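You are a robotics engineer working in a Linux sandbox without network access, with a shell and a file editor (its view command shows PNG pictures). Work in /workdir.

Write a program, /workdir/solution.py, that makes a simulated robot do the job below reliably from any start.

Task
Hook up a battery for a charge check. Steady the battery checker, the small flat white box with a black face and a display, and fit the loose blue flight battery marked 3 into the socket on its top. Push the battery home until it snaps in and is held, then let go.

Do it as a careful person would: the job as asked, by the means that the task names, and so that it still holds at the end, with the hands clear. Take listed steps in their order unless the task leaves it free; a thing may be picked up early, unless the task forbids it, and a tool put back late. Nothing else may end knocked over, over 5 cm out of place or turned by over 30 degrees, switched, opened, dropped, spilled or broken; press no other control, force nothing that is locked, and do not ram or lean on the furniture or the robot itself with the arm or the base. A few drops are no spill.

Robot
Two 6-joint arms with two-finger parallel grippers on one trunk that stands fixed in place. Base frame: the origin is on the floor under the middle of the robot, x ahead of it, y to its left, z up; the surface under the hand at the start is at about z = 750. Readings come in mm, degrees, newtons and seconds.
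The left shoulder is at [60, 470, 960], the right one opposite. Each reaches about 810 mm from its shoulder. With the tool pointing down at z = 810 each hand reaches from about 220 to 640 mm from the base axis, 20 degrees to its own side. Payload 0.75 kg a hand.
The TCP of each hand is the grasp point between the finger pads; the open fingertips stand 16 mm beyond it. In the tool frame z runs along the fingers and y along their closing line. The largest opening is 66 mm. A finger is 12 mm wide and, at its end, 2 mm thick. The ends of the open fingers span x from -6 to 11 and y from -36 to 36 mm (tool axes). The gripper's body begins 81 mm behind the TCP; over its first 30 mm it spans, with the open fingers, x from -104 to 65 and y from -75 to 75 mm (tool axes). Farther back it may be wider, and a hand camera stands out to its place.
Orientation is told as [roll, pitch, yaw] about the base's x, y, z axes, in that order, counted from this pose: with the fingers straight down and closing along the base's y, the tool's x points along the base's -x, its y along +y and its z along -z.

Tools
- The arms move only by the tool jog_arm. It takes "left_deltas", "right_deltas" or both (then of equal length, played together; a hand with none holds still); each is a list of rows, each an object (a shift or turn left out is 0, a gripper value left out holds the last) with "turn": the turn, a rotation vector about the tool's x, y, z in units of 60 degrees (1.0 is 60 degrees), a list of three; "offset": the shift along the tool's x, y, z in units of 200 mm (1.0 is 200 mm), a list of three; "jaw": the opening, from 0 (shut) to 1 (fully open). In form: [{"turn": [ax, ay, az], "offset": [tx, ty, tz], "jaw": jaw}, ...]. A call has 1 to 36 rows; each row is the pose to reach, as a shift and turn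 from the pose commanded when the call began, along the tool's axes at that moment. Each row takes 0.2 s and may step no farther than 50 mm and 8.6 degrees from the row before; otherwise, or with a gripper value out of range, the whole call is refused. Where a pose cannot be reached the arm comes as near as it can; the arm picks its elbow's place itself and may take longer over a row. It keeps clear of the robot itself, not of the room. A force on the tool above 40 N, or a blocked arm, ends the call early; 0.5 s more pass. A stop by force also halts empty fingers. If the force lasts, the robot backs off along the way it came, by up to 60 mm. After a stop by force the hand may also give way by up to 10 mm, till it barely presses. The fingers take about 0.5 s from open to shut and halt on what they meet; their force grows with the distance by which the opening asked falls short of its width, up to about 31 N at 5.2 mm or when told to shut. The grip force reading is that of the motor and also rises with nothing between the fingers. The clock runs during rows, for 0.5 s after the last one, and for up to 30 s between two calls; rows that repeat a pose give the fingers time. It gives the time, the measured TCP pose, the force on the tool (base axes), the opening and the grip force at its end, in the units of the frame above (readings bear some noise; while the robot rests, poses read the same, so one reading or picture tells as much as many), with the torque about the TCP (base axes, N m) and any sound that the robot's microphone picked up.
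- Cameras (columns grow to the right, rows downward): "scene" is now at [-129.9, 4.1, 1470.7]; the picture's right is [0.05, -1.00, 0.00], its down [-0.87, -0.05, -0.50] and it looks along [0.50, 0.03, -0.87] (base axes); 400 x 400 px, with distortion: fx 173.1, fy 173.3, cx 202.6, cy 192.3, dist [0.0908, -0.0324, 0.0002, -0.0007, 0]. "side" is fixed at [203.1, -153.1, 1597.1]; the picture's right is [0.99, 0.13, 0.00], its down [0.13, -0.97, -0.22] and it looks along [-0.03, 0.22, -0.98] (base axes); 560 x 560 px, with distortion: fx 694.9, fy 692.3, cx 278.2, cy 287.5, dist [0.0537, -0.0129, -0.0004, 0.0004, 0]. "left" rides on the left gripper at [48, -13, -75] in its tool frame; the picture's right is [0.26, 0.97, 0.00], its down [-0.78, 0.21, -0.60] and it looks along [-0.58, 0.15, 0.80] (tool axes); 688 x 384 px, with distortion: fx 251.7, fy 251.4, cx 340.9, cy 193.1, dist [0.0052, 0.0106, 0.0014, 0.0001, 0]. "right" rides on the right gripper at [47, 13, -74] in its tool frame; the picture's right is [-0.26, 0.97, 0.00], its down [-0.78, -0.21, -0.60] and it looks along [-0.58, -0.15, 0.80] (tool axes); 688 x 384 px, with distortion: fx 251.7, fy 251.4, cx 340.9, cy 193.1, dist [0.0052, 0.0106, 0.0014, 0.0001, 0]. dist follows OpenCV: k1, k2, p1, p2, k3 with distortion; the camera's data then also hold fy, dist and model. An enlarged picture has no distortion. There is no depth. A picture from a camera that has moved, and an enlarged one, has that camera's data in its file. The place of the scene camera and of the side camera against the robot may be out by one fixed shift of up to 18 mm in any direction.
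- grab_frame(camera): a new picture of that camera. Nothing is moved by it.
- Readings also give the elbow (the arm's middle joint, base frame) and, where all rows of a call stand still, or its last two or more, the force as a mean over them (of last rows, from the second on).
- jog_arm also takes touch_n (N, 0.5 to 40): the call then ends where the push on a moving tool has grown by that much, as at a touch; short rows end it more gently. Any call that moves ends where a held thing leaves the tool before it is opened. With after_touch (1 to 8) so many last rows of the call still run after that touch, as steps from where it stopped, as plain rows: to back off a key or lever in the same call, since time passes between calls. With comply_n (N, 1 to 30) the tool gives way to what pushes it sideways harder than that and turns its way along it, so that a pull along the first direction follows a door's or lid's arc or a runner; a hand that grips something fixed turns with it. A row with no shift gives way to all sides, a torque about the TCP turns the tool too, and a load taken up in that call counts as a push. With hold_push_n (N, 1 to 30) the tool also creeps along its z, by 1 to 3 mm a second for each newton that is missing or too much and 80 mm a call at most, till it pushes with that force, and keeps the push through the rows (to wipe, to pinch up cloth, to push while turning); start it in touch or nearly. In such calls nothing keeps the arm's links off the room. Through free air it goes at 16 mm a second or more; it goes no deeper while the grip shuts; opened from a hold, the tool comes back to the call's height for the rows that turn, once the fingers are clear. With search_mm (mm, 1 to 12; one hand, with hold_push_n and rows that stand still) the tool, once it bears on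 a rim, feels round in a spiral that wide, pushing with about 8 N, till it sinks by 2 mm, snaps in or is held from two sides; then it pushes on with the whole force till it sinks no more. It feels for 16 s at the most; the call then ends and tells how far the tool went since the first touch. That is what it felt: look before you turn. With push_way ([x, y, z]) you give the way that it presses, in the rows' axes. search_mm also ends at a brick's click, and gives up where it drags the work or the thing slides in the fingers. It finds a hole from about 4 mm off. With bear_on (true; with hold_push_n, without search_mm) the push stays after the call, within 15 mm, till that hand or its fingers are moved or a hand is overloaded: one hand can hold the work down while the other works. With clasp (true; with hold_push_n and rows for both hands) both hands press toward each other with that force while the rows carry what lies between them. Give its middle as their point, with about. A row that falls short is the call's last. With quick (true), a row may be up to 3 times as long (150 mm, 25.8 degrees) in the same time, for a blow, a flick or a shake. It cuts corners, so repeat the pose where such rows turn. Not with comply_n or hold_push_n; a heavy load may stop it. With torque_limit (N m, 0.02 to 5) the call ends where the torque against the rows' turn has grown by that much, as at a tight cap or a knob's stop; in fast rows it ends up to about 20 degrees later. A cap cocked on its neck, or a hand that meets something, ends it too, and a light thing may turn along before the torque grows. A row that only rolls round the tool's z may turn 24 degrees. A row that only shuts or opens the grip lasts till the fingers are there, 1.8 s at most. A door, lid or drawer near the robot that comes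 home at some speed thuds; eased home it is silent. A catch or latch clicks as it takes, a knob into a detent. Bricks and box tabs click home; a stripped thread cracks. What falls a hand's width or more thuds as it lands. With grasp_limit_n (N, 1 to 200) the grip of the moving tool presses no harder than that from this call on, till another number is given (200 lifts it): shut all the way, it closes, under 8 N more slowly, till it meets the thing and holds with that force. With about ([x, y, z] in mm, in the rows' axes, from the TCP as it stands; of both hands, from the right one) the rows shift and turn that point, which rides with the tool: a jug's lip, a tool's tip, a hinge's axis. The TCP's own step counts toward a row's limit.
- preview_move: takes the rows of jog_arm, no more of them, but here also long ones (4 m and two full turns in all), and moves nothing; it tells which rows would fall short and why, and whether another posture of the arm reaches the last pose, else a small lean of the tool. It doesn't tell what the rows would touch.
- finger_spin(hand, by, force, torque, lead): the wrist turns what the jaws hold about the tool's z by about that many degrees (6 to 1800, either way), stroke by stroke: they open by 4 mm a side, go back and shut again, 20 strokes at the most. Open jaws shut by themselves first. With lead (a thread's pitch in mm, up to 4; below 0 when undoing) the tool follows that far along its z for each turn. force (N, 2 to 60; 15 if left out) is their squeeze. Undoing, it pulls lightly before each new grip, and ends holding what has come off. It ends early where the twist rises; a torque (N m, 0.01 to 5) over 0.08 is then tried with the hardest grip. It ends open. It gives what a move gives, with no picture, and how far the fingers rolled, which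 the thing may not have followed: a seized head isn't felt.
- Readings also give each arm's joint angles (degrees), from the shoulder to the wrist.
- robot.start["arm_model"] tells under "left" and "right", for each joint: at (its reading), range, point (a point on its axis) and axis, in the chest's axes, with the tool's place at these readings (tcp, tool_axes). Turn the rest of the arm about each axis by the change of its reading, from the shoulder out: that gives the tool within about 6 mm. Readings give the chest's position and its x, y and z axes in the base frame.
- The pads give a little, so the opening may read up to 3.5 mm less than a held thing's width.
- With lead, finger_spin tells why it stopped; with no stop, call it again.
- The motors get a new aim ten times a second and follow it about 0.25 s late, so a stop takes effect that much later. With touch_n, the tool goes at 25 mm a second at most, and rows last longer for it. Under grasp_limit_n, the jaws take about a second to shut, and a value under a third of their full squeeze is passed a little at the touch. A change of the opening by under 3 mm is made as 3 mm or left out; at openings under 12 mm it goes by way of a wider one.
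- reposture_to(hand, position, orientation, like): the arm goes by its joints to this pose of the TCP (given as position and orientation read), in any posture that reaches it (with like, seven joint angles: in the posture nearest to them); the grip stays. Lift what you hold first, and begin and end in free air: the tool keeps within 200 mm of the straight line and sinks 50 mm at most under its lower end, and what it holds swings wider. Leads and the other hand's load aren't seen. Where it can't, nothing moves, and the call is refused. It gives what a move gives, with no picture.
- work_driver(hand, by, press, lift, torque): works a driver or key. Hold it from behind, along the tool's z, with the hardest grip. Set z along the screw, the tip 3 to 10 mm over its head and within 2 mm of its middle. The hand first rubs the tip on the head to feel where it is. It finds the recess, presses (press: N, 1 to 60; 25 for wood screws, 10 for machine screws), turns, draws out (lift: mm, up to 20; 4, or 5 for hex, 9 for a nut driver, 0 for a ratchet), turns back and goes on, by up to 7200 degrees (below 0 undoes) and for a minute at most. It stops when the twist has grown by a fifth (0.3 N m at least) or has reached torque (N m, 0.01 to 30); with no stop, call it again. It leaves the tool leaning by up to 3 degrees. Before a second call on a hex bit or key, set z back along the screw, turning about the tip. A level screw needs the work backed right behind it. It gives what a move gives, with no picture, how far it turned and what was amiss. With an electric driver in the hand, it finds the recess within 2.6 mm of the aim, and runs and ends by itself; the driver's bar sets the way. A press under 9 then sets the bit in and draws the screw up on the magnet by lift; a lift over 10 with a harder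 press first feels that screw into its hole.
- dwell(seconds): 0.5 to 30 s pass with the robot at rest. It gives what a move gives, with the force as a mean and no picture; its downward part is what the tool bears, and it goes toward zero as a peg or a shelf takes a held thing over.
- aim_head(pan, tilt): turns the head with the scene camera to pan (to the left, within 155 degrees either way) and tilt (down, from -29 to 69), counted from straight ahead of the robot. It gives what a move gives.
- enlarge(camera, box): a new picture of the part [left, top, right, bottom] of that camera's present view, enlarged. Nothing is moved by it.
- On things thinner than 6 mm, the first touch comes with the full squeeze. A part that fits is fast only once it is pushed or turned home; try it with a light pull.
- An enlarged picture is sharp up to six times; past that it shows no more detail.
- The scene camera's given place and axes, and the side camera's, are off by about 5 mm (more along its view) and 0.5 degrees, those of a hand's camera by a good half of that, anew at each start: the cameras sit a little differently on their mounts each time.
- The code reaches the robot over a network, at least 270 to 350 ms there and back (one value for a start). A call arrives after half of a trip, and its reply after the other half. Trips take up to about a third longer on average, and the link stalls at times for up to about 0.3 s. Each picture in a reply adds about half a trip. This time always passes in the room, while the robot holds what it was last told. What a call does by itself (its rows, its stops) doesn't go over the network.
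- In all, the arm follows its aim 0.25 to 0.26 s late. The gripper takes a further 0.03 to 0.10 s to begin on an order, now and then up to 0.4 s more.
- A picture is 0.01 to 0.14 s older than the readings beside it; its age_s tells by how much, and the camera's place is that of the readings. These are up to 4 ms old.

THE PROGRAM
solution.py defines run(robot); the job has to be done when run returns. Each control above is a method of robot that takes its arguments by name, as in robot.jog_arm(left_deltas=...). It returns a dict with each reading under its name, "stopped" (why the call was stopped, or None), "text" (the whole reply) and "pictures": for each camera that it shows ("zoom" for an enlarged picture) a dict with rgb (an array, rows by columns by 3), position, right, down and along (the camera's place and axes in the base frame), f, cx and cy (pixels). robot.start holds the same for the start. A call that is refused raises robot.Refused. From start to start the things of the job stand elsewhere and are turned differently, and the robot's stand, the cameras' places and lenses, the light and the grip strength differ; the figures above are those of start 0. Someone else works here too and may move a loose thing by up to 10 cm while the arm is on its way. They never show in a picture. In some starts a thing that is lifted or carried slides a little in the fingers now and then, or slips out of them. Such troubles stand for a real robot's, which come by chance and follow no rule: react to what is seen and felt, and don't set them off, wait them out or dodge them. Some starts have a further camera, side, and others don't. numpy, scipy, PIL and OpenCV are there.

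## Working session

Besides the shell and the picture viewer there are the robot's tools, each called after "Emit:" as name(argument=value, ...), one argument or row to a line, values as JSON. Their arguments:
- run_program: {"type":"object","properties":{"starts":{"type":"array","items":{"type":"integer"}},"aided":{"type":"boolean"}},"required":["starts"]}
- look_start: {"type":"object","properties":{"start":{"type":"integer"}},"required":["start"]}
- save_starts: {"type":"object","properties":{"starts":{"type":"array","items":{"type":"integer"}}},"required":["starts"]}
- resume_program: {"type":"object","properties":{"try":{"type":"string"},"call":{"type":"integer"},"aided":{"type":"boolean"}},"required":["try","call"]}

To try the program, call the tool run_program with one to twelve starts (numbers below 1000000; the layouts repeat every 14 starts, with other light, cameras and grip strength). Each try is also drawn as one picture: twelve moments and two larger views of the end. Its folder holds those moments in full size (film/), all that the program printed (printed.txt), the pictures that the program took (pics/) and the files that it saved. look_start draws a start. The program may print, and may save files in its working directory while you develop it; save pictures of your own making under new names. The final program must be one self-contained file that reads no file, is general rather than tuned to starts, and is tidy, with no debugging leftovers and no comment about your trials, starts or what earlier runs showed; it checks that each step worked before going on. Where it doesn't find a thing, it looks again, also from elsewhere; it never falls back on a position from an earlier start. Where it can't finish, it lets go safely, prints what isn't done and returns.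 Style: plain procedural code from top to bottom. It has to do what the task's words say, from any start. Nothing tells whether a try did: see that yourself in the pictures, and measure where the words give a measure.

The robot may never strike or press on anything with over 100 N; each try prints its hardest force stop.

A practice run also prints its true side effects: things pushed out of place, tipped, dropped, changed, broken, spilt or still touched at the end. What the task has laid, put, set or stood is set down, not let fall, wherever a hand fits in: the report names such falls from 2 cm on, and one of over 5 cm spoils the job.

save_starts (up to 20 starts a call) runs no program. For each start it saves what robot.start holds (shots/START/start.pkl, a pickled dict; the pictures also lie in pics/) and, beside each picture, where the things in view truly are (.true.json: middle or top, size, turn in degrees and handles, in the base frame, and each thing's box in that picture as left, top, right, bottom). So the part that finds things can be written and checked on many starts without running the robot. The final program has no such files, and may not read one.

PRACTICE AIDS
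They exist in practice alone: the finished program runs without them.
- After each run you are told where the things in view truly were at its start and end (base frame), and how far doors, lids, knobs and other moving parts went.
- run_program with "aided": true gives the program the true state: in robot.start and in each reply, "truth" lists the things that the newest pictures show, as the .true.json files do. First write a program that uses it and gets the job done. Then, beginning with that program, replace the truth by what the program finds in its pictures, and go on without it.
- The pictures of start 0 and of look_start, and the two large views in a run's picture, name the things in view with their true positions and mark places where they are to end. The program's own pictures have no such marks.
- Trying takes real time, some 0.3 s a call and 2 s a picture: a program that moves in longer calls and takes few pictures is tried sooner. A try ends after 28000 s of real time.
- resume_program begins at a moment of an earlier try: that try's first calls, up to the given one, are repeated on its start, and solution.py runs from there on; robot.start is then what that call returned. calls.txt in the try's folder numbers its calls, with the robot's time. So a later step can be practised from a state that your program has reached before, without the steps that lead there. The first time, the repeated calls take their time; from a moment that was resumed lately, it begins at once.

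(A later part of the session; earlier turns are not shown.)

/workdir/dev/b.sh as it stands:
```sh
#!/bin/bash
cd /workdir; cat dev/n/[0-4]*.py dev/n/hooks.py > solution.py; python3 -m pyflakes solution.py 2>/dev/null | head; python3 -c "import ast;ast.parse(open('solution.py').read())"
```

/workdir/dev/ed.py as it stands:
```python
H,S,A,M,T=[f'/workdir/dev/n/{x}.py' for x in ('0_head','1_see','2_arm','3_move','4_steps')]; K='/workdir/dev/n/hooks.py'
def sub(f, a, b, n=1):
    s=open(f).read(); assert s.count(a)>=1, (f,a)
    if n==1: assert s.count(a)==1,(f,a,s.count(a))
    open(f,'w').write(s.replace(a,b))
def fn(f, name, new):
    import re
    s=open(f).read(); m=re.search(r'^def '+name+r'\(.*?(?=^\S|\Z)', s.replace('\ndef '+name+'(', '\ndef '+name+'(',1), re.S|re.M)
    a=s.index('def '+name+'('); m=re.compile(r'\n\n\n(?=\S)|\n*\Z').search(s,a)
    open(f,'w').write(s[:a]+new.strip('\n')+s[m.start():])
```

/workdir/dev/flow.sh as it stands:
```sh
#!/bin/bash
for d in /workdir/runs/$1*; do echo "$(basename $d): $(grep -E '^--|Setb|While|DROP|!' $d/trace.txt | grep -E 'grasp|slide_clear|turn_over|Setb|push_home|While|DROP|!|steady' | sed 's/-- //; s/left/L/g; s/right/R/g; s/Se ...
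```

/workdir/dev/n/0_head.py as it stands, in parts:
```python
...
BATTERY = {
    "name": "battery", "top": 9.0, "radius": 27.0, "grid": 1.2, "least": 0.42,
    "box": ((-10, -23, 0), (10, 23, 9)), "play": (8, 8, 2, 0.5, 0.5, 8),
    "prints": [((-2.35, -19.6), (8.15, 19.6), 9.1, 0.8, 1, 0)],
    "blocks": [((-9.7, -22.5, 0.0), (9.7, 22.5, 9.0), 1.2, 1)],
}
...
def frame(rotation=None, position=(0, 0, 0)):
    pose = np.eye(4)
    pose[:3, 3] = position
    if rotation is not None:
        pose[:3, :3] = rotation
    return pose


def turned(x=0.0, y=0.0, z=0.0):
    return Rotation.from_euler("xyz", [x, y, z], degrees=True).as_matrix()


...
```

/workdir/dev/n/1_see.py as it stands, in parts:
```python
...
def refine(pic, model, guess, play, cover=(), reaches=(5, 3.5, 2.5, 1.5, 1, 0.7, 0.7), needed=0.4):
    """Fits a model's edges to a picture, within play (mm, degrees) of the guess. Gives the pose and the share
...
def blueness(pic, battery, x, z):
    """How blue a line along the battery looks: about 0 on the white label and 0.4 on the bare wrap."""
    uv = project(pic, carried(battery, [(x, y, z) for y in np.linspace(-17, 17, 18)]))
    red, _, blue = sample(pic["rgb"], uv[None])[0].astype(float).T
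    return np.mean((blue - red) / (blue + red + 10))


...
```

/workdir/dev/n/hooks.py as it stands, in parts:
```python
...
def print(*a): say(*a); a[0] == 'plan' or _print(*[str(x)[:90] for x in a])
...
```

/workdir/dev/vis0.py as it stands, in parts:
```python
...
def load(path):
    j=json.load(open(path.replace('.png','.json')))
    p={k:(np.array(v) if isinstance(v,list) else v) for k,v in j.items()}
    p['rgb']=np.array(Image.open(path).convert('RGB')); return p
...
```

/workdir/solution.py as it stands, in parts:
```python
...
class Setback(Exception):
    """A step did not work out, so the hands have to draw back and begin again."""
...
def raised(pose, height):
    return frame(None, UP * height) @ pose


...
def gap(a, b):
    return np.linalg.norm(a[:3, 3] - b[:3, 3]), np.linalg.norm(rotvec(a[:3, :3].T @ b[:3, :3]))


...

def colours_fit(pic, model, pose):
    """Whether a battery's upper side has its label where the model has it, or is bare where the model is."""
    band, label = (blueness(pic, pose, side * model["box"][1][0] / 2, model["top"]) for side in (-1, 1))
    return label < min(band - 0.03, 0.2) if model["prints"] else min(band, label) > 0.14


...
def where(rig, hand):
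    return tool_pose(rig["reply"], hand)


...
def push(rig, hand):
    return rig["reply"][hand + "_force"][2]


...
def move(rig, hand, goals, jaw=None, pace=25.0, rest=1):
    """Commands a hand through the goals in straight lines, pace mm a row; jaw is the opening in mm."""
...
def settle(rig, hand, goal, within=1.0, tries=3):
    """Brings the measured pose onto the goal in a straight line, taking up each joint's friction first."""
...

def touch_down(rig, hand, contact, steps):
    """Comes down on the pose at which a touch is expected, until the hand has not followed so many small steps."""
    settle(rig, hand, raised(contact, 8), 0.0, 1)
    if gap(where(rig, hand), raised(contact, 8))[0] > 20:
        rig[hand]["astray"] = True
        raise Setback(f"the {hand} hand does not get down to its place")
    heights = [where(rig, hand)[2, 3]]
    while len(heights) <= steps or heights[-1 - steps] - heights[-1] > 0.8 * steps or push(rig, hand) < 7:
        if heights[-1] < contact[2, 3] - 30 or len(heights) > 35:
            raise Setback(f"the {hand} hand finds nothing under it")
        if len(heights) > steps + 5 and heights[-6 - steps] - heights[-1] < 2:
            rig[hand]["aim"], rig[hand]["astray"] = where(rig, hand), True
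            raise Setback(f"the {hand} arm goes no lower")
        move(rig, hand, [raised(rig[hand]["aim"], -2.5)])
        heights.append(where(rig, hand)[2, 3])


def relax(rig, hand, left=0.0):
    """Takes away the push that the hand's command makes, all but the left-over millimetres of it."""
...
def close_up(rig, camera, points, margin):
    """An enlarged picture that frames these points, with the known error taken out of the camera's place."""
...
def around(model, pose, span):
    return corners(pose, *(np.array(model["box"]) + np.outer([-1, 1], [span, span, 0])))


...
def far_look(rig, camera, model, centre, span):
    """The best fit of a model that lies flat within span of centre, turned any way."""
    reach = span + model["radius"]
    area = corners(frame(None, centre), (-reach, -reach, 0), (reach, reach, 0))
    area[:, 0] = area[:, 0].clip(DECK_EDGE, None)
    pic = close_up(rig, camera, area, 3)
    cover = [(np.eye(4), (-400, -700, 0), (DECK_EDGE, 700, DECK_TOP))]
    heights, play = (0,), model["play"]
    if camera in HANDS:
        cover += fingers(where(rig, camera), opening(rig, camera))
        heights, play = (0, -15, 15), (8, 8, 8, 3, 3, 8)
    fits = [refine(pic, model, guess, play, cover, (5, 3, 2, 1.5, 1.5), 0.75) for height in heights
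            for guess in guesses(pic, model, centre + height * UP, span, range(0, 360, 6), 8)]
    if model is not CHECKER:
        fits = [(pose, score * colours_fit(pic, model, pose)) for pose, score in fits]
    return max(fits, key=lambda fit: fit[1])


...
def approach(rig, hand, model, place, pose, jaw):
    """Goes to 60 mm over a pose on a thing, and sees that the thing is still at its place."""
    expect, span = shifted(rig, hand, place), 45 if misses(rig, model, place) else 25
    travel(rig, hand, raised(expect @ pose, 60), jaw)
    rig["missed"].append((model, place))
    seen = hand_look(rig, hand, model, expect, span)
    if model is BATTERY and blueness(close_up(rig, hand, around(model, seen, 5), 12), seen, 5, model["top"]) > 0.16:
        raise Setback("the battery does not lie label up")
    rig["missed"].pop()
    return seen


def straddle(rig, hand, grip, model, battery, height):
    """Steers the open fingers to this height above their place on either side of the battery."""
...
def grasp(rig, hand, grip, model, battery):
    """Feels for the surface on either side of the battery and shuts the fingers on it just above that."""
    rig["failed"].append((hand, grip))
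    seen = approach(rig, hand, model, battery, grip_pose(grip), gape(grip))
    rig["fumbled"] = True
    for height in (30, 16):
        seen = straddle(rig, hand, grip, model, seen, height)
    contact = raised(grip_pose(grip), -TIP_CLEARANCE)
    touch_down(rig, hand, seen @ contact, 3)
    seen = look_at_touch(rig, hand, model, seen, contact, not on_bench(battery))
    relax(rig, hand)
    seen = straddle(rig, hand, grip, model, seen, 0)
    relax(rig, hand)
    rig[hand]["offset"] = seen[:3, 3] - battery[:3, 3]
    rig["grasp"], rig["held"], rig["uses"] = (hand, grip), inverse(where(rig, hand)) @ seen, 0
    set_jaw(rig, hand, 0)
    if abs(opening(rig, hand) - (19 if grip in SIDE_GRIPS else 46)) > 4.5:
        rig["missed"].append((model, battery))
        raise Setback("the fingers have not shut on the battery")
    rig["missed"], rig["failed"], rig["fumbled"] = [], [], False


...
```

View /tmp/m.jpg

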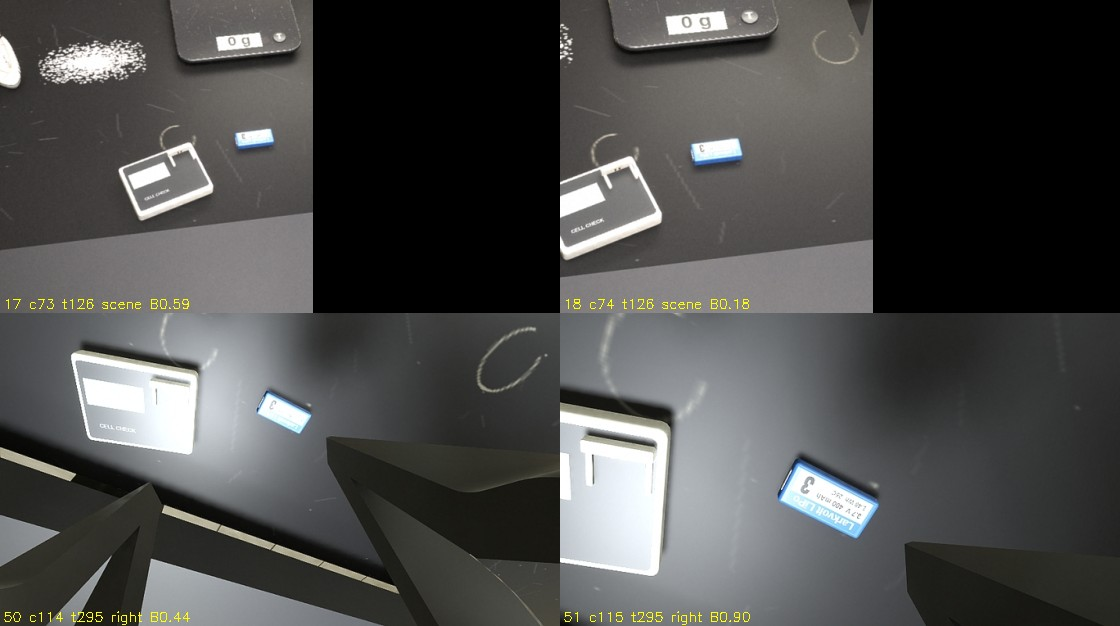

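```bash
cd /workdir; cat > /tmp/b.py <<'E'
import sys,pickle,glob
exec(''.join(open(f).read() for f in sorted(glob.glob('dev/n/[0-4]*.py'))))
def show(pic,p,play,reaches,needed):
    out=[]
    for t in (0,180):
        q,s=refine(pic,BATTERY,p@frame(turned(z=t)),play,(),reaches,needed); out.append(f"{s:.2f} L{blueness(pic,q,5,9):.2f} B{blueness(pic,q,-5,9):.2f}")
    return ' / '.join(out)
N=pickle.load(open('runs/035_start131/notes.pkl','rb'))
p=N[17][1]['B'][0]
for i in (17,18,22,23):
    pic=dict(N[i][0],rgb=cv2.imdecode(N[i][0]['rgb'],1)); print(i,show(pic,p,BATTERY['play'],(5,3,2,1.5,1.5),0.75))
for d in sorted(glob.glob('runs/03[025]*')):
    N=pickle.load(open(d+'/notes.pkl','rb'))
    k=[i for i,n in enumerate(N) if 'scene' not in n[2] and list(n[1])==['B']][0]; out=[]
    for i in (k-1,k,k+2):
        pic=dict(N[i][0],rgb=cv2.imdecode(N[i][0]['rgb'],1))
        out.append(show(pic,N[i][1]['B'][0],*((BATTERY['play'],(5,3,2,1.5,1.5),0.75) if i<k else ((8,8,8,3,3,8),(5, 3.5, 2.5, 1.5, 1, 0.7, 0.7),0.4))).split(' L-')[0][:0] or show(pic,N[i][1]['B'][0],*((BATTERY['play'],(5,3,2,1.5,1.5),0.75) if i<k else ((8,8,8,3,3,8),(5, 3.5, 2.5, 1.5, 1, 0.7, 0.7),0.4))))
    print(d[14:],out[0][:26],'|',*[o.split()[0]+'/'+o.split(' / ')[1][:4] for o in out[1:]])
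E
python3 /tmp/b.py
```

```text
17 0.57 L-0.00 B0.03 / 0.33 L0.04 B-0.00
18 0.57 L-0.00 B0.02 / 0.32 L0.02 B-0.00
22 0.60 L-0.00 B0.03 / 0.33 L0.04 B-0.00
23 0.57 L-0.00 B0.02 / 0.32 L0.02 B-0.00
36 0.53 L-0.02 B0.06 / 0.47 L | 0.99/0.60 1.00/0.66
40 0.80 L0.00 B0.12 / 0.58 L0 | 0.65/0.60 1.00/0.64
41 0.80 L-0.03 B0.08 / 0.58 L | 0.76/0.77 0.82/0.69
43 0.93 L-0.00 B0.13 / 0.60 L | 0.98/0.69 1.00/0.66
44 0.68 L-0.01 B0.13 / 0.45 L | 0.88/0.75 0.96/0.75
46 0.67 L-0.02 B0.06 / 0.53 L | 0.74/0.63 0.80/0.69
56 0.63 L0.01 B0.09 / 0.41 L0 | 0.70/0.55 0.91/0.65
57 0.79 L-0.01 B0.10 / 0.62 L | 0.63/0.70 0.84/0.63
59 0.68 L-0.00 B0.13 / 0.47 L | 1.00/0.65 1.00/0.66
61 0.82 L-0.01 B0.13 / 0.55 L | 0.92/0.56 1.00/0.63
62 0.74 L-0.01 B0.08 / 0.59 L | 0.99/0.78 1.00/0.78
63 0.79 L-0.01 B0.07 / 0.64 L | 0.62/0.70 0.77/0.69
66 0.82 L-0.01 B0.16 / 0.58 L | 1.00/0.64 0.97/0.61
67 0.76 L0.01 B0.16 / 0.56 L0 | 0.73/0.72 0.82/0.70
103 0.62 L-0.06 B0.06 / 0.47 L | 0.82/0.57 1.00/0.64
104 0.70 L0.00 B0.11 / 0.40 L0 | 0.84/0.75 0.88/0.76
105 0.82 L0.00 B0.13 / 0.53 L0 | 0.93/0.72 0.84/0.67
106 0.71 L0.01 B0.12 / 0.55 L0 | 1.00/0.65 1.00/0.68
107 0.75 L0.01 B0.13 / 0.56 L0 | 1.00/0.64 1.00/0.65
108 0.55 L0.02 B0.12 / 0.50 L0 | 0.99/0.71 0.98/0.66
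117 0.65 L-0.03 B0.10 / 0.44 L | 0.21/0.19 1.00/0.64
131 0.65 L-0.01 B0.08 / 0.40 L | 0.93/0.71 1.00/0.63
```

```bash
cd /workdir; cat > /tmp/e.py <<'E'
exec(open('dev/ed.py').read())
fn(S,'colours_fit','''
def colour_match(pic, model, pose):
    """From 0 to 1: how clearly a battery's upper side has its label where the model has it, or is bare like the model."""
    band, label = (blueness(pic, pose, side * model["box"][1][0] / 2, model["top"]) for side in (-1, 1))
    if model["prints"]:
        return np.clip((band - label) / 0.025, 0, 1) * (label < 0.2)
    return float(min(band, label) > 0.14)


def label_fits(pic, battery):
    """Whether the battery lies label up and this way round."""
    this, that = (refine(pic, BATTERY, battery @ frame(turned(z=turn)), (8, 8, 8, 3, 3, 8))[1] for turn in (0, 180))
    return this > that - 0.1 and blueness(pic, battery, 5, BATTERY["top"]) < 0.16
''')
sub(M,'score * colours_fit(','score * colour_match(')
sub(T,'''    if model is BATTERY and blueness(close_up(rig, hand, around(model, seen, 5), 12), seen, 5, model["top"]) > 0.16:
        raise Setback("the battery does not lie label up")
''','')
sub(T,'''    rig["fumbled"] = True
    for height in (30, 16):
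        seen = straddle(rig, hand, grip, model, seen, height)
''','''    rig["fumbled"] = True
    for height in (30, 16):
        seen = straddle(rig, hand, grip, model, seen, height)
    if model is BATTERY and not label_fits(close_up(rig, hand, around(model, seen, 5), 12), seen):
        rig["missed"].append((model, battery))
        raise Setback("the battery lies another way than it seemed")
''')
fn(M,'touch_down','''
def touch_down(rig, hand, contact, steps):
    """Comes down on the pose at which a touch is expected, until the hand has not followed so many small steps."""
    settle(rig, hand, raised(contact, 8), 0.0, 1)
    if gap(where(rig, hand), raised(contact, 8))[0] > 20:
        rig[hand]["astray"] = True
        raise Setback(f"the {hand} hand does not get down to its place")
    heights, pushes = [where(rig, hand)[2, 3]], [push(rig, hand)]
    while len(heights) <= steps or heights[-1 - steps] - heights[-1] > 0.8 * steps or pushes[-1] < 7:
        if heights[-1] < contact[2, 3] - 30 or len(heights) > 35:
            raise Setback(f"the {hand} hand finds nothing under it")
        if len(heights) > 8 and heights[-9] - heights[-1] < 2 and pushes[-1] < pushes[-9] + 1:
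            rig[hand]["aim"], rig[hand]["astray"] = where(rig, hand), True
            raise Setback(f"the {hand} arm goes no lower")
        move(rig, hand, [raised(rig[hand]["aim"], -2.5)])
        heights.append(where(rig, hand)[2, 3])
        pushes.append(push(rig, hand))
''')
E
python3 /tmp/e.py; dev/b.sh; python3 -m py_compile solution.py; dev/flow.sh 035_start107; sed -n '/steady c32/,/grasp c72/p' runs/035_start107/trace.txt | cut -c1-130 | grep -v "scene B"; sed -n '/push_home/,$p' runs/035_start117/trace.txt | sed -E 's/ +/ /g' | cut -c1-190
```

```text
035_start107: grasp c5 L (90, 0)|steady c32 R|SB R camera does not find the checker where it was|grasp c72 L (-90, 0)|steady c104 R|push_home c131| ! 137 ['heard: snap']|
-- steady c32 right
10 c35 t63 right C0.11 [366.3  -6.  749.2] [ 0.4 -0.  52.4] tip [-27.5 -21.8  95.3]
11 c36 t63 right C0.28 [391.8  42.5 759.7] [ 2.9  0.6 54.5] tip [-83.4 -24.4  85.2]
Setback: the right camera does not find the checker where it was
-- draw_back c36
-- raise_to_carry c37
-- carry_on c41
12 c42 t77 scene C0.83 [399.   74.8 751.7] [-0.7 -0.4 56.2]
13 c43 t77 scene C0.93 [401.5  75.2 747.3] [-0.4 -0.4 56.3]
14 c44 t77 left B1.00 [312.4 281.  799.8] [ -1.6   2.  -72.8] tip [ 0.3 -2.   2.2]
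-- set_down c44 ('left', (90, 0)) ('left', (-90, 0))
touch left [10.6  8.9  5.4  3.6 -0.2 -2.9 -4.  -6.5 -6.6 -6.6 -6.7] Fz [ 5  4  5  4  4  4  4  6  9 12 13]
letgo [ 1.2  0.1 -0.1] [ 1.2  0.3 -0.3] [1.  2.5 2.9] [ 1.9 -1.1 13.1] [ 1.   0.9 33.8]
-- draw_back c65
-- carry_on c67
15 c68 t127 scene C0.83 [399.1  74.8 754.2] [-0.7 -0.4 56.2]
16 c69 t127 scene C0.93 [401.6  75.2 749.9] [-0.3 -0.4 56.3]
-- grasp c72 left (-90, 0)
-- push_home c156
45 c157 t282 right C0.76 B0.85 C [264.3 -6.1 753.9] -73.5 rel [ 0.8 -2. 1.8] [ 0.2 0.2 -0.3] tip [ 4.5 -2.9 2.8] F [-1.8 1.2 5.1]
46 c159 t284 right C0.77 B0.83 C [264.3 -6.6 753.9] -73.5 rel [ 0.6 -1.6 0.1] [ 0.2 0.2 -0.3] tip [ 4. -2.5 0.8] F [-1.4 -0.3 7.6]
47 c161 t287 right C0.77 B0.83 C [264.4 -6.2 753.7] -73.4 rel [-0. -1.1 -0.4] [ 0.4 0.5 -0.4] tip [ 3.5 -2.3 0.8] F [-2.2 0.5 11.7] LIT
letgo [-0.2 -0.1 -0.5] [ 1.2 -0.7 -1.3] [ 0.4 -0.4 8.3] [ 1. -1.7 33.8]
48 c166 t295 right C0.75 B1.00 C [266.1 2.6 754.4] -73.5 rel [-0.1 -2.3 0.6] [-0.4 0.5 -0.1] tip [11.7 -4.3 34.6] F [ 3. -0.9 -8.8] LIT
-- draw_back c166
The battery is home and held, and the display shows its charge.
cpu 37
```

Emit:
run_program(
  starts=[109,110,111,112,113,114,115,116,145,118],
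)

```text
start 109: the program ran to its end; ended at 191 s after 100 calls; force stops 0; side effects: none; picture: runs/036_start109/film.png
truly, at the start (base frame, mm): battery checker middle [370.0, -35.0, 764.0], turned 158.0 degrees; number 3 flight battery middle [300.0, 50.0, 754.0], turned -90.0 degrees; bench scale tare button middle [474.0, -205.0, 769.0], slid to -0.0 (shut 0.0, open 2.0); white remote elevator stick middle [515.0, 180.0, 803.0], turned to 0.0 degrees (shut 0.0, open 22.0); white remote flight mode switch middle [490.0, 225.0, 787.0], slid to 4.0 (shut 0.0, open 8.0); white remote aileron gimbal middle [515.0, 180.0, 786.0], turned to 0.0 degrees (shut -22.0, open 22.0); bench scale middle [560.0, -150.0, 759.0], turned -90.0 degrees; white remote power button middle [508.0, 226.0, 786.0], slid to -0.0 (shut 0.0, open 1.0); white remote throttle stick middle [502.0, 269.0, 802.0], turned to -0.0 degrees (shut 0.0, open 32.0); remote control middle [488.0, 224.0, 768.0], turned -85.0 degrees; white remote left turning trim button middle [488.0, 271.0, 786.0], slid to -0.0 (shut 0.0, open 1.0); white remote rudder gimbal middle [508.0, 269.0, 786.0], turned to 0.0 degrees (shut -22.0, open 22.0); balsa sheet middle [540.0, -380.0, 753.0], turned -96.0 degrees
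truly, at the end (base frame, mm): battery checker middle [319.0, -44.0, 764.0], turned 160.0 degrees; white remote throttle stick middle [502.0, 269.0, 802.0], turned to -0.0 degrees (shut 0.0, open 32.0); white remote rudder gimbal middle [508.0, 269.0, 786.0], turned to 0.0 degrees (shut -22.0, open 22.0); remote control middle [488.0, 224.0, 768.0], turned -85.0 degrees; white remote power button middle [508.0, 226.0, 786.0], slid to -0.0 (shut 0.0, open 1.0); white remote elevator stick middle [515.0, 180.0, 803.0], turned to 0.0 degrees (shut 0.0, open 22.0); white remote aileron gimbal middle [515.0, 180.0, 786.0], turned to 0.0 degrees (shut -22.0, open 22.0); number 3 flight battery middle [293.0, -32.0, 775.0], turned 159.0 degrees; balsa sheet middle [540.0, -380.0, 753.0], turned -96.0 degrees; bench scale middle [560.0, -150.0, 759.0], turned -90.0 degrees; plywood doubler middle [475.0, -580.0, 751.0], turned -79.0 degrees; instruction leaflet middle [558.0, 544.0, 750.0], its own corners [[458.0, 614.0, 750.0], [458.0, 474.0, 750.0], [658.0, 474.0, 750.0], [658.0, 614.0, 750.0]], 100% lying open; port propeller middle [613.0, 516.0, 795.0], turned to 0.0 degrees (shut 0.0, open 360.0); spare wing panel middle [695.0, -380.0, 754.0], turned -90.0 degrees; sanding block middle [620.0, -550.0, 765.0], turned -10.0 degrees; starboard sport plane propeller middle [717.0, 128.0, 796.0], turned to -0.0 degrees (shut 0.0, open 360.0)
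truly, parts that move: bench scale tare button slides from 0 (shut) to 2 (open) mm: -0 at the start, -0 to -0 on the way, -0 at the end; white remote elevator stick turns from 0 (shut) to 22 (open) degrees: 0 at the start, 0 to 0 on the way, 0 at the end; white remote flight mode switch slides from 0 (shut) to 8 (open) mm: 4 at the start, 4 to 4 on the way, 4 at the end; white remote aileron gimbal turns from -22 (shut) to 22 (open) degrees: 0 at the start, 0 to 0 on the way, 0 at the end; white remote power button slides from 0 (shut) to 1 (open) mm: -0 at the start, -0 to -0 on the way, -0 at the end; white remote throttle stick turns from 0 (shut) to 32 (open) degrees: -0 at the start, -0 to -0 on the way, -0 at the end; white remote left turning trim button slides from 0 (shut) to 1 (open) mm: -0 at the start, -0 to -0 on the way, -0 at the end; white remote rudder gimbal turns from -22 (shut) to 22 (open) degrees: 0 at the start, 0 to 0 on the way, 0 at the end
Setback: the right camera does not find the checker where it was
The battery is home and held, and the display shows its charge.
cpu 22

start 110: the program ran to its end; ended at 176 s after 92 calls; force stops 0; side effects: none; picture: runs/036_start110/film.png
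truly, at the start (base frame, mm): battery checker middle [299.0, -69.0, 764.0], turned 161.0 degrees; white remote elevator stick middle [515.0, 280.0, 803.0], turned to 0.0 degrees (shut 0.0, open 22.0); white remote right steering trim button middle [496.0, 279.0, 786.0], slid to -0.0 (shut 0.0, open 1.0); number 3 flight battery middle [300.0, 150.0, 754.0], turned -90.0 degrees; white remote left steering trim button middle [495.0, 293.0, 786.0], slid to -0.0 (shut 0.0, open 1.0); white remote flight mode switch middle [490.0, 325.0, 787.0], slid to 4.0 (shut 0.0, open 8.0); white remote aileron gimbal middle [515.0, 280.0, 786.0], turned to 0.0 degrees (shut -22.0, open 22.0); white remote nose-down trim button middle [516.0, 306.0, 786.0], slid to -0.0 (shut 0.0, open 1.0); white remote power button middle [508.0, 326.0, 786.0], slid to -0.0 (shut 0.0, open 1.0); white remote throttle stick middle [502.0, 369.0, 802.0], turned to -0.0 degrees (shut 0.0, open 32.0); remote control middle [488.0, 324.0, 768.0], turned -85.0 degrees; bench scale tare button middle [474.0, -105.0, 769.0], slid to -0.0 (shut 0.0, open 2.0); white remote rudder gimbal middle [508.0, 369.0, 786.0], turned to 0.0 degrees (shut -22.0, open 22.0); bench scale middle [560.0, -50.0, 759.0], turned -90.0 degrees; balsa sheet middle [540.0, -280.0, 753.0], turned -96.0 degrees; starboard sport plane propeller middle [717.0, 228.0, 796.0], turned to -0.0 degrees (shut 0.0, open 360.0)
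truly, at the end (base frame, mm): battery checker middle [299.0, -70.0, 764.0], turned 162.0 degrees; white remote flight mode switch middle [490.0, 325.0, 787.0], slid to 4.0 (shut 0.0, open 8.0); white remote elevator stick middle [515.0, 280.0, 803.0], turned to 0.0 degrees (shut 0.0, open 22.0); white remote throttle stick middle [502.0, 369.0, 802.0], turned to -0.0 degrees (shut 0.0, open 32.0); remote control middle [488.0, 324.0, 768.0], turned -85.0 degrees; white remote power button middle [508.0, 326.0, 786.0], slid to -0.0 (shut 0.0, open 1.0); white remote aileron gimbal middle [515.0, 280.0, 786.0], turned to 0.0 degrees (shut -22.0, open 22.0); white remote rudder gimbal middle [508.0, 369.0, 786.0], turned to 0.0 degrees (shut -22.0, open 22.0); balsa sheet middle [540.0, -280.0, 753.0], turned -96.0 degrees; number 3 flight battery middle [273.0, -60.0, 775.0], turned 160.0 degrees; bench scale tare button middle [474.0, -105.0, 769.0], slid to -0.0 (shut 0.0, open 2.0); plywood doubler middle [475.0, -480.0, 751.0], turned -79.0 degrees; bench scale middle [560.0, -50.0, 759.0], turned -90.0 degrees; sanding block middle [620.0, -450.0, 765.0], turned -10.0 degrees; foam offcut middle [474.0, -584.0, 753.0], turned -70.0 degrees; spare wing panel middle [695.0, -280.0, 754.0], turned -90.0 degrees
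truly, parts that move: white remote elevator stick turns from 0 (shut) to 22 (open) degrees: 0 at the start, 0 to 0 on the way, 0 at the end; white remote right steering trim button slides from 0 (shut) to 1 (open) mm: -0 at the start, -0 to -0 on the way, -0 at the end; white remote left steering trim button slides from 0 (shut) to 1 (open) mm: -0 at the start, -0 to -0 on the way, -0 at the end; white remote flight mode switch slides from 0 (shut) to 8 (open) mm: 4 at the start, 4 to 4 on the way, 4 at the end; white remote aileron gimbal turns from -22 (shut) to 22 (open) degrees: 0 at the start, 0 to 0 on the way, 0 at the end; white remote nose-down trim button slides from 0 (shut) to 1 (open) mm: -0 at the start, -0 to -0 on the way, -0 at the end; white remote power button slides from 0 (shut) to 1 (open) mm: -0 at the start, -0 to -0 on the way, -0 at the end; white remote throttle stick turns from 0 (shut) to 32 (open) degrees: -0 at the start, -0 to -0 on the way, -0 at the end
The battery is home and held, and the display shows its charge.
cpu 18

start 111: the program ran to its end; ended at 158 s after 85 calls; force stops 0; side effects: none; picture: runs/036_start111/film.png
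truly, at the start (base frame, mm): battery checker middle [272.0, -91.0, 764.0], turned 132.0 degrees; white remote elevator stick middle [565.0, 230.0, 803.0], turned to 0.0 degrees (shut 0.0, open 22.0); white remote flight mode switch middle [540.0, 275.0, 787.0], slid to 4.0 (shut 0.0, open 8.0); white remote throttle stick middle [552.0, 319.0, 802.0], turned to -0.0 degrees (shut 0.0, open 32.0); white remote aileron gimbal middle [565.0, 230.0, 786.0], turned to 0.0 degrees (shut -22.0, open 22.0); white remote power button middle [558.0, 276.0, 786.0], slid to -0.0 (shut 0.0, open 1.0); number 3 flight battery middle [350.0, 100.0, 754.0], turned -90.0 degrees; remote control middle [538.0, 274.0, 768.0], turned -85.0 degrees; bench scale tare button middle [524.0, -155.0, 769.0], slid to -0.0 (shut 0.0, open 2.0); white remote rudder gimbal middle [558.0, 319.0, 786.0], turned to 0.0 degrees (shut -22.0, open 22.0); bench scale middle [610.0, -100.0, 759.0], turned -90.0 degrees; balsa sheet middle [590.0, -330.0, 753.0], turned -96.0 degrees; starboard sport plane propeller middle [767.0, 178.0, 796.0], turned to -0.0 degrees (shut 0.0, open 360.0)
truly, at the end (base frame, mm): battery checker middle [273.0, -91.0, 764.0], turned 132.0 degrees; white remote flight mode switch middle [540.0, 275.0, 787.0], slid to 4.0 (shut 0.0, open 8.0); white remote throttle stick middle [552.0, 319.0, 802.0], turned to -0.0 degrees (shut 0.0, open 32.0); remote control middle [538.0, 274.0, 768.0], turned -85.0 degrees; white remote power button middle [558.0, 276.0, 786.0], slid to -0.0 (shut 0.0, open 1.0); white remote elevator stick middle [565.0, 230.0, 803.0], turned to 0.0 degrees (shut 0.0, open 22.0); number 3 flight battery middle [256.0, -68.0, 775.0], turned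 132.0 degrees; white remote rudder gimbal middle [558.0, 319.0, 786.0], turned to 0.0 degrees (shut -22.0, open 22.0); white remote aileron gimbal middle [565.0, 230.0, 786.0], turned to 0.0 degrees (shut -22.0, open 22.0); bench scale tare button middle [524.0, -155.0, 769.0], slid to -0.0 (shut 0.0, open 2.0); balsa sheet middle [590.0, -330.0, 753.0], turned -96.0 degrees; plywood doubler middle [525.0, -530.0, 751.0], turned -79.0 degrees; bench scale middle [610.0, -100.0, 759.0], turned -90.0 degrees; foam offcut middle [524.0, -634.0, 753.0], turned -70.0 degrees; sanding block middle [670.0, -500.0, 765.0], turned -10.0 degrees; spare wing panel middle [745.0, -330.0, 754.0], turned -90.0 degrees
truly, parts that move: white remote elevator stick turns from 0 (shut) to 22 (open) degrees: 0 at the start, 0 to 0 on the way, 0 at the end; white remote flight mode switch slides from 0 (shut) to 8 (open) mm: 4 at the start, 4 to 4 on the way, 4 at the end; white remote throttle stick turns from 0 (shut) to 32 (open) degrees: -0 at the start, -0 to -0 on the way, -0 at the end; white remote aileron gimbal turns from -22 (shut) to 22 (open) degrees: 0 at the start, 0 to 0 on the way, 0 at the end; white remote power button slides from 0 (shut) to 1 (open) mm: -0 at the start, -0 to -0 on the way, -0 at the end; bench scale tare button slides from 0 (shut) to 2 (open) mm: -0 at the start, -0 to -0 on the way, -0 at the end; white remote rudder gimbal turns from -22 (shut) to 22 (open) degrees: 0 at the start, 0 to 0 on the way, 0 at the end; starboard sport plane propeller turns from 0 (shut) to 360 (open) degrees: -0 at the start, -0 to -0 on the way, -0 at the end
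The battery is home and held, and the display shows its charge.
cpu 14

start 112: the program ran to its end; ended at 149 s after 83 calls; force stops 0; side effects: none; picture: runs/036_start112/film.png
truly, at the start (base frame, mm): battery checker middle [250.0, -112.0, 764.0], turned 119.0 degrees; bench scale tare button middle [474.0, -155.0, 769.0], slid to -0.0 (shut 0.0, open 2.0); number 3 flight battery middle [300.0, 100.0, 754.0], turned -90.0 degrees; white remote elevator stick middle [515.0, 230.0, 803.0], turned to 0.0 degrees (shut 0.0, open 22.0); white remote aileron gimbal middle [515.0, 230.0, 786.0], turned to 0.0 degrees (shut -22.0, open 22.0); bench scale middle [560.0, -100.0, 759.0], turned -90.0 degrees; white remote power button middle [508.0, 276.0, 786.0], slid to -0.0 (shut 0.0, open 1.0); balsa sheet middle [540.0, -330.0, 753.0], turned -96.0 degrees; white remote throttle stick middle [502.0, 319.0, 802.0], turned to -0.0 degrees (shut 0.0, open 32.0); remote control middle [488.0, 274.0, 768.0], turned -85.0 degrees; white remote rudder gimbal middle [508.0, 319.0, 786.0], turned to 0.0 degrees (shut -22.0, open 22.0); spare wing panel middle [695.0, -330.0, 754.0], turned -90.0 degrees; plywood doubler middle [475.0, -530.0, 751.0], turned -79.0 degrees; balsa offcut middle [689.0, -44.0, 753.0], turned -98.0 degrees
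truly, at the end (base frame, mm): battery checker middle [253.0, -109.0, 764.0], turned 119.0 degrees; white remote throttle stick middle [502.0, 319.0, 802.0], turned to -0.0 degrees (shut 0.0, open 32.0); remote control middle [488.0, 274.0, 768.0], turned -85.0 degrees; white remote power button middle [508.0, 276.0, 786.0], slid to -0.0 (shut 0.0, open 1.0); white remote elevator stick middle [515.0, 230.0, 803.0], turned to 0.0 degrees (shut 0.0, open 22.0); white remote rudder gimbal middle [508.0, 319.0, 786.0], turned to 0.0 degrees (shut -22.0, open 22.0); white remote aileron gimbal middle [515.0, 230.0, 786.0], turned to 0.0 degrees (shut -22.0, open 22.0); bench scale tare button middle [474.0, -155.0, 769.0], slid to -0.0 (shut 0.0, open 2.0); number 3 flight battery middle [241.0, -84.0, 775.0], turned 119.0 degrees; balsa sheet middle [540.0, -330.0, 753.0], turned -96.0 degrees; plywood doubler middle [475.0, -530.0, 751.0], turned -79.0 degrees; bench scale middle [560.0, -100.0, 759.0], turned -90.0 degrees; spare wing panel middle [695.0, -330.0, 754.0], turned -90.0 degrees; sanding block middle [620.0, -500.0, 765.0], turned -10.0 degrees; foam offcut middle [474.0, -634.0, 753.0], turned -70.0 degrees; starboard sport plane propeller middle [717.0, 178.0, 796.0], turned to -0.0 degrees (shut 0.0, open 360.0)
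truly, parts that move: bench scale tare button slides from 0 (shut) to 2 (open) mm: -0 at the start, -0 to -0 on the way, -0 at the end; white remote elevator stick turns from 0 (shut) to 22 (open) degrees: 0 at the start, 0 to 0 on the way, 0 at the end; white remote aileron gimbal turns from -22 (shut) to 22 (open) degrees: 0 at the start, 0 to 0 on the way, 0 at the end; white remote power button slides from 0 (shut) to 1 (open) mm: -0 at the start, -0 to -0 on the way, -0 at the end; white remote throttle stick turns from 0 (shut) to 32 (open) degrees: -0 at the start, -0 to -0 on the way, -0 at the end; white remote rudder gimbal turns from -22 (shut) to 22 (open) degrees: 0 at the start, 0 to 0 on the way, 0 at the end; port sport plane propeller turns from 0 (shut) to 360 (open) degrees: -0 at the start, -0 to -0 on the way, -0 at the end; starboard sport plane propeller turns from 0 (shut) to 360 (open) degrees: -0 at the start, -0 to -0 on the way, -0 at the end
The battery is home and held, and the display shows its charge.
cpu 13

start 113: the program ran to its end; ended at 163 s after 82 calls; force stops 0; side effects: none; picture: runs/036_start113/film.png
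truly, at the start (base frame, mm): battery checker middle [314.0, 24.0, 764.0], turned 177.0 degrees; white remote throttle stick middle [452.0, 369.0, 802.0], turned to -0.0 degrees (shut 0.0, open 32.0); white remote flight mode switch middle [440.0, 326.0, 787.0], slid to 4.0 (shut 0.0, open 8.0); white remote right turning trim button middle [439.0, 358.0, 786.0], slid to -0.0 (shut 0.0, open 1.0); white remote left turning trim button middle [438.0, 371.0, 786.0], slid to -0.0 (shut 0.0, open 1.0); white remote light button middle [449.0, 349.0, 786.0], slid to -0.0 (shut 0.0, open 1.0); white remote elevator stick middle [465.0, 280.0, 803.0], turned to 0.0 degrees (shut 0.0, open 22.0); white remote left steering trim button middle [445.0, 293.0, 786.0], slid to -0.0 (shut 0.0, open 1.0); white remote nose-up trim button middle [453.0, 304.0, 786.0], slid to -0.0 (shut 0.0, open 1.0); white remote power button middle [458.0, 326.0, 786.0], slid to -0.0 (shut 0.0, open 1.0); white remote rate button middle [462.0, 348.0, 786.0], slid to -0.0 (shut 0.0, open 1.0); white remote rudder gimbal middle [458.0, 370.0, 786.0], turned to 0.0 degrees (shut -22.0, open 22.0); white remote nose-down trim button middle [466.0, 306.0, 786.0], slid to -0.0 (shut 0.0, open 1.0); remote control middle [438.0, 324.0, 768.0], turned -85.0 degrees; white remote aileron gimbal middle [465.0, 280.0, 786.0], turned to 0.0 degrees (shut -22.0, open 22.0); bench scale tare button middle [424.0, -105.0, 769.0], slid to -0.0 (shut 0.0, open 2.0)
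truly, at the end (base frame, mm): battery checker middle [316.0, 24.0, 764.0], turned 180.0 degrees; white remote left steering trim button middle [445.0, 293.0, 786.0], slid to -0.0 (shut 0.0, open 1.0); white remote elevator stick middle [465.0, 280.0, 803.0], turned to 0.0 degrees (shut 0.0, open 22.0); white remote flight mode switch middle [440.0, 326.0, 787.0], slid to 4.0 (shut 0.0, open 8.0); white remote nose-up trim button middle [453.0, 304.0, 786.0], slid to -0.0 (shut 0.0, open 1.0); white remote aileron gimbal middle [465.0, 280.0, 786.0], turned to 0.0 degrees (shut -22.0, open 22.0); white remote right turning trim button middle [439.0, 358.0, 786.0], slid to -0.0 (shut 0.0, open 1.0); white remote power button middle [458.0, 326.0, 786.0], slid to -0.0 (shut 0.0, open 1.0); white remote throttle stick middle [452.0, 369.0, 802.0], turned to -0.0 degrees (shut 0.0, open 32.0); white remote light button middle [449.0, 349.0, 786.0], slid to -0.0 (shut 0.0, open 1.0); white remote nose-down trim button middle [466.0, 306.0, 786.0], slid to -0.0 (shut 0.0, open 1.0); remote control middle [438.0, 324.0, 768.0], turned -85.0 degrees; white remote left turning trim button middle [438.0, 371.0, 786.0], slid to -0.0 (shut 0.0, open 1.0); white remote rate button middle [462.0, 348.0, 786.0], slid to -0.0 (shut 0.0, open 1.0); white remote rudder gimbal middle [458.0, 370.0, 786.0], turned to 0.0 degrees (shut -22.0, open 22.0); balsa sheet middle [490.0, -280.0, 753.0], turned -96.0 degrees
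truly, parts that move: white remote throttle stick turns from 0 (shut) to 32 (open) degrees: -0 at the start, -0 to -0 on the way, -0 at the end; white remote flight mode switch slides from 0 (shut) to 8 (open) mm: 4 at the start, 4 to 4 on the way, 4 at the end; white remote right turning trim button slides from 0 (shut) to 1 (open) mm: -0 at the start, -0 to -0 on the way, -0 at the end; white remote left turning trim button slides from 0 (shut) to 1 (open) mm: -0 at the start, -0 to -0 on the way, -0 at the end; white remote light button slides from 0 (shut) to 1 (open) mm: -0 at the start, -0 to -0 on the way, -0 at the end; white remote elevator stick turns from 0 (shut) to 22 (open) degrees: 0 at the start, 0 to 0 on the way, 0 at the end; white remote left steering trim button slides from 0 (shut) to 1 (open) mm: -0 at the start, -0 to -0 on the way, -0 at the end; white remote nose-up trim button slides from 0 (shut) to 1 (open) mm: -0 at the start, -0 to -0 on the way, -0 at the end
The battery is home and held, and the display shows its charge.
cpu 16

start 114: the program ran to its end; ended at 168 s after 89 calls; force stops 0; side effects: none; picture: runs/036_start114/film.png
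truly, at the start (base frame, mm): battery checker middle [292.0, -45.0, 764.0], turned 5.0 degrees; bench scale tare button middle [474.0, -205.0, 769.0], slid to -0.0 (shut 0.0, open 2.0); number 3 flight battery middle [300.0, 50.0, 754.0], turned -90.0 degrees; white remote elevator stick middle [515.0, 180.0, 803.0], turned to 0.0 degrees (shut 0.0, open 22.0); white remote right steering trim button middle [496.0, 180.0, 786.0], slid to -0.0 (shut 0.0, open 1.0); white remote left steering trim button middle [495.0, 193.0, 786.0], slid to -0.0 (shut 0.0, open 1.0); white remote flight mode switch middle [490.0, 226.0, 787.0], slid to 4.0 (shut 0.0, open 8.0); white remote throttle stick middle [502.0, 269.0, 802.0], turned to -0.0 degrees (shut 0.0, open 32.0); white remote aileron gimbal middle [515.0, 180.0, 786.0], turned to 0.0 degrees (shut -22.0, open 22.0); white remote power button middle [508.0, 226.0, 786.0], slid to -0.0 (shut 0.0, open 1.0); remote control middle [488.0, 224.0, 768.0], turned -85.0 degrees; white remote rudder gimbal middle [508.0, 270.0, 786.0], turned to 0.0 degrees (shut -22.0, open 22.0); bench scale middle [560.0, -150.0, 759.0], turned -90.0 degrees; balsa sheet middle [540.0, -380.0, 753.0], turned -96.0 degrees; balsa offcut middle [689.0, -94.0, 753.0], turned -98.0 degrees
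truly, at the end (base frame, mm): battery checker middle [299.0, -44.0, 764.0], turned 3.0 degrees; white remote throttle stick middle [502.0, 269.0, 802.0], turned to -0.0 degrees (shut 0.0, open 32.0); white remote flight mode switch middle [490.0, 226.0, 787.0], slid to 4.0 (shut 0.0, open 8.0); bench scale tare button middle [474.0, -205.0, 769.0], slid to -0.0 (shut 0.0, open 2.0); white remote rudder gimbal middle [508.0, 270.0, 786.0], turned to 0.0 degrees (shut -22.0, open 22.0); remote control middle [488.0, 224.0, 768.0], turned -85.0 degrees; white remote power button middle [508.0, 226.0, 786.0], slid to -0.0 (shut 0.0, open 1.0); white remote elevator stick middle [515.0, 180.0, 803.0], turned to 0.0 degrees (shut 0.0, open 22.0); white remote aileron gimbal middle [515.0, 180.0, 786.0], turned to 0.0 degrees (shut -22.0, open 22.0); number 3 flight battery middle [326.0, -45.0, 775.0], turned 3.0 degrees; balsa sheet middle [540.0, -380.0, 753.0], turned -96.0 degrees; bench scale middle [560.0, -150.0, 759.0], turned -90.0 degrees; plywood doubler middle [475.0, -580.0, 751.0], turned -79.0 degrees; instruction leaflet middle [558.0, 544.0, 750.0], its own corners [[458.0, 614.0, 750.0], [458.0, 474.0, 750.0], [658.0, 475.0, 750.0], [658.0, 615.0, 750.0]], 100% lying open; port propeller middle [613.0, 516.0, 795.0], turned to 0.0 degrees (shut 0.0, open 360.0); balsa offcut middle [615.0, -495.0, 753.0], turned -15.0 degrees
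truly, parts that move: bench scale tare button slides from 0 (shut) to 2 (open) mm: -0 at the start, -0 to -0 on the way, -0 at the end; white remote elevator stick turns from 0 (shut) to 22 (open) degrees: 0 at the start, 0 to 0 on the way, 0 at the end; white remote right steering trim button slides from 0 (shut) to 1 (open) mm: -0 at the start, -0 to -0 on the way, -0 at the end; white remote left steering trim button slides from 0 (shut) to 1 (open) mm: -0 at the start, -0 to -0 on the way, -0 at the end; white remote flight mode switch slides from 0 (shut) to 8 (open) mm: 4 at the start, 4 to 4 on the way, 4 at the end; white remote throttle stick turns from 0 (shut) to 32 (open) degrees: -0 at the start, -0 to -0 on the way, -0 at the end; white remote aileron gimbal turns from -22 (shut) to 22 (open) degrees: 0 at the start, 0 to 0 on the way, 0 at the end; white remote power button slides from 0 (shut) to 1 (open) mm: -0 at the start, -0 to -0 on the way, -0 at the end
The battery is home and held, and the display shows its charge.
cpu 14

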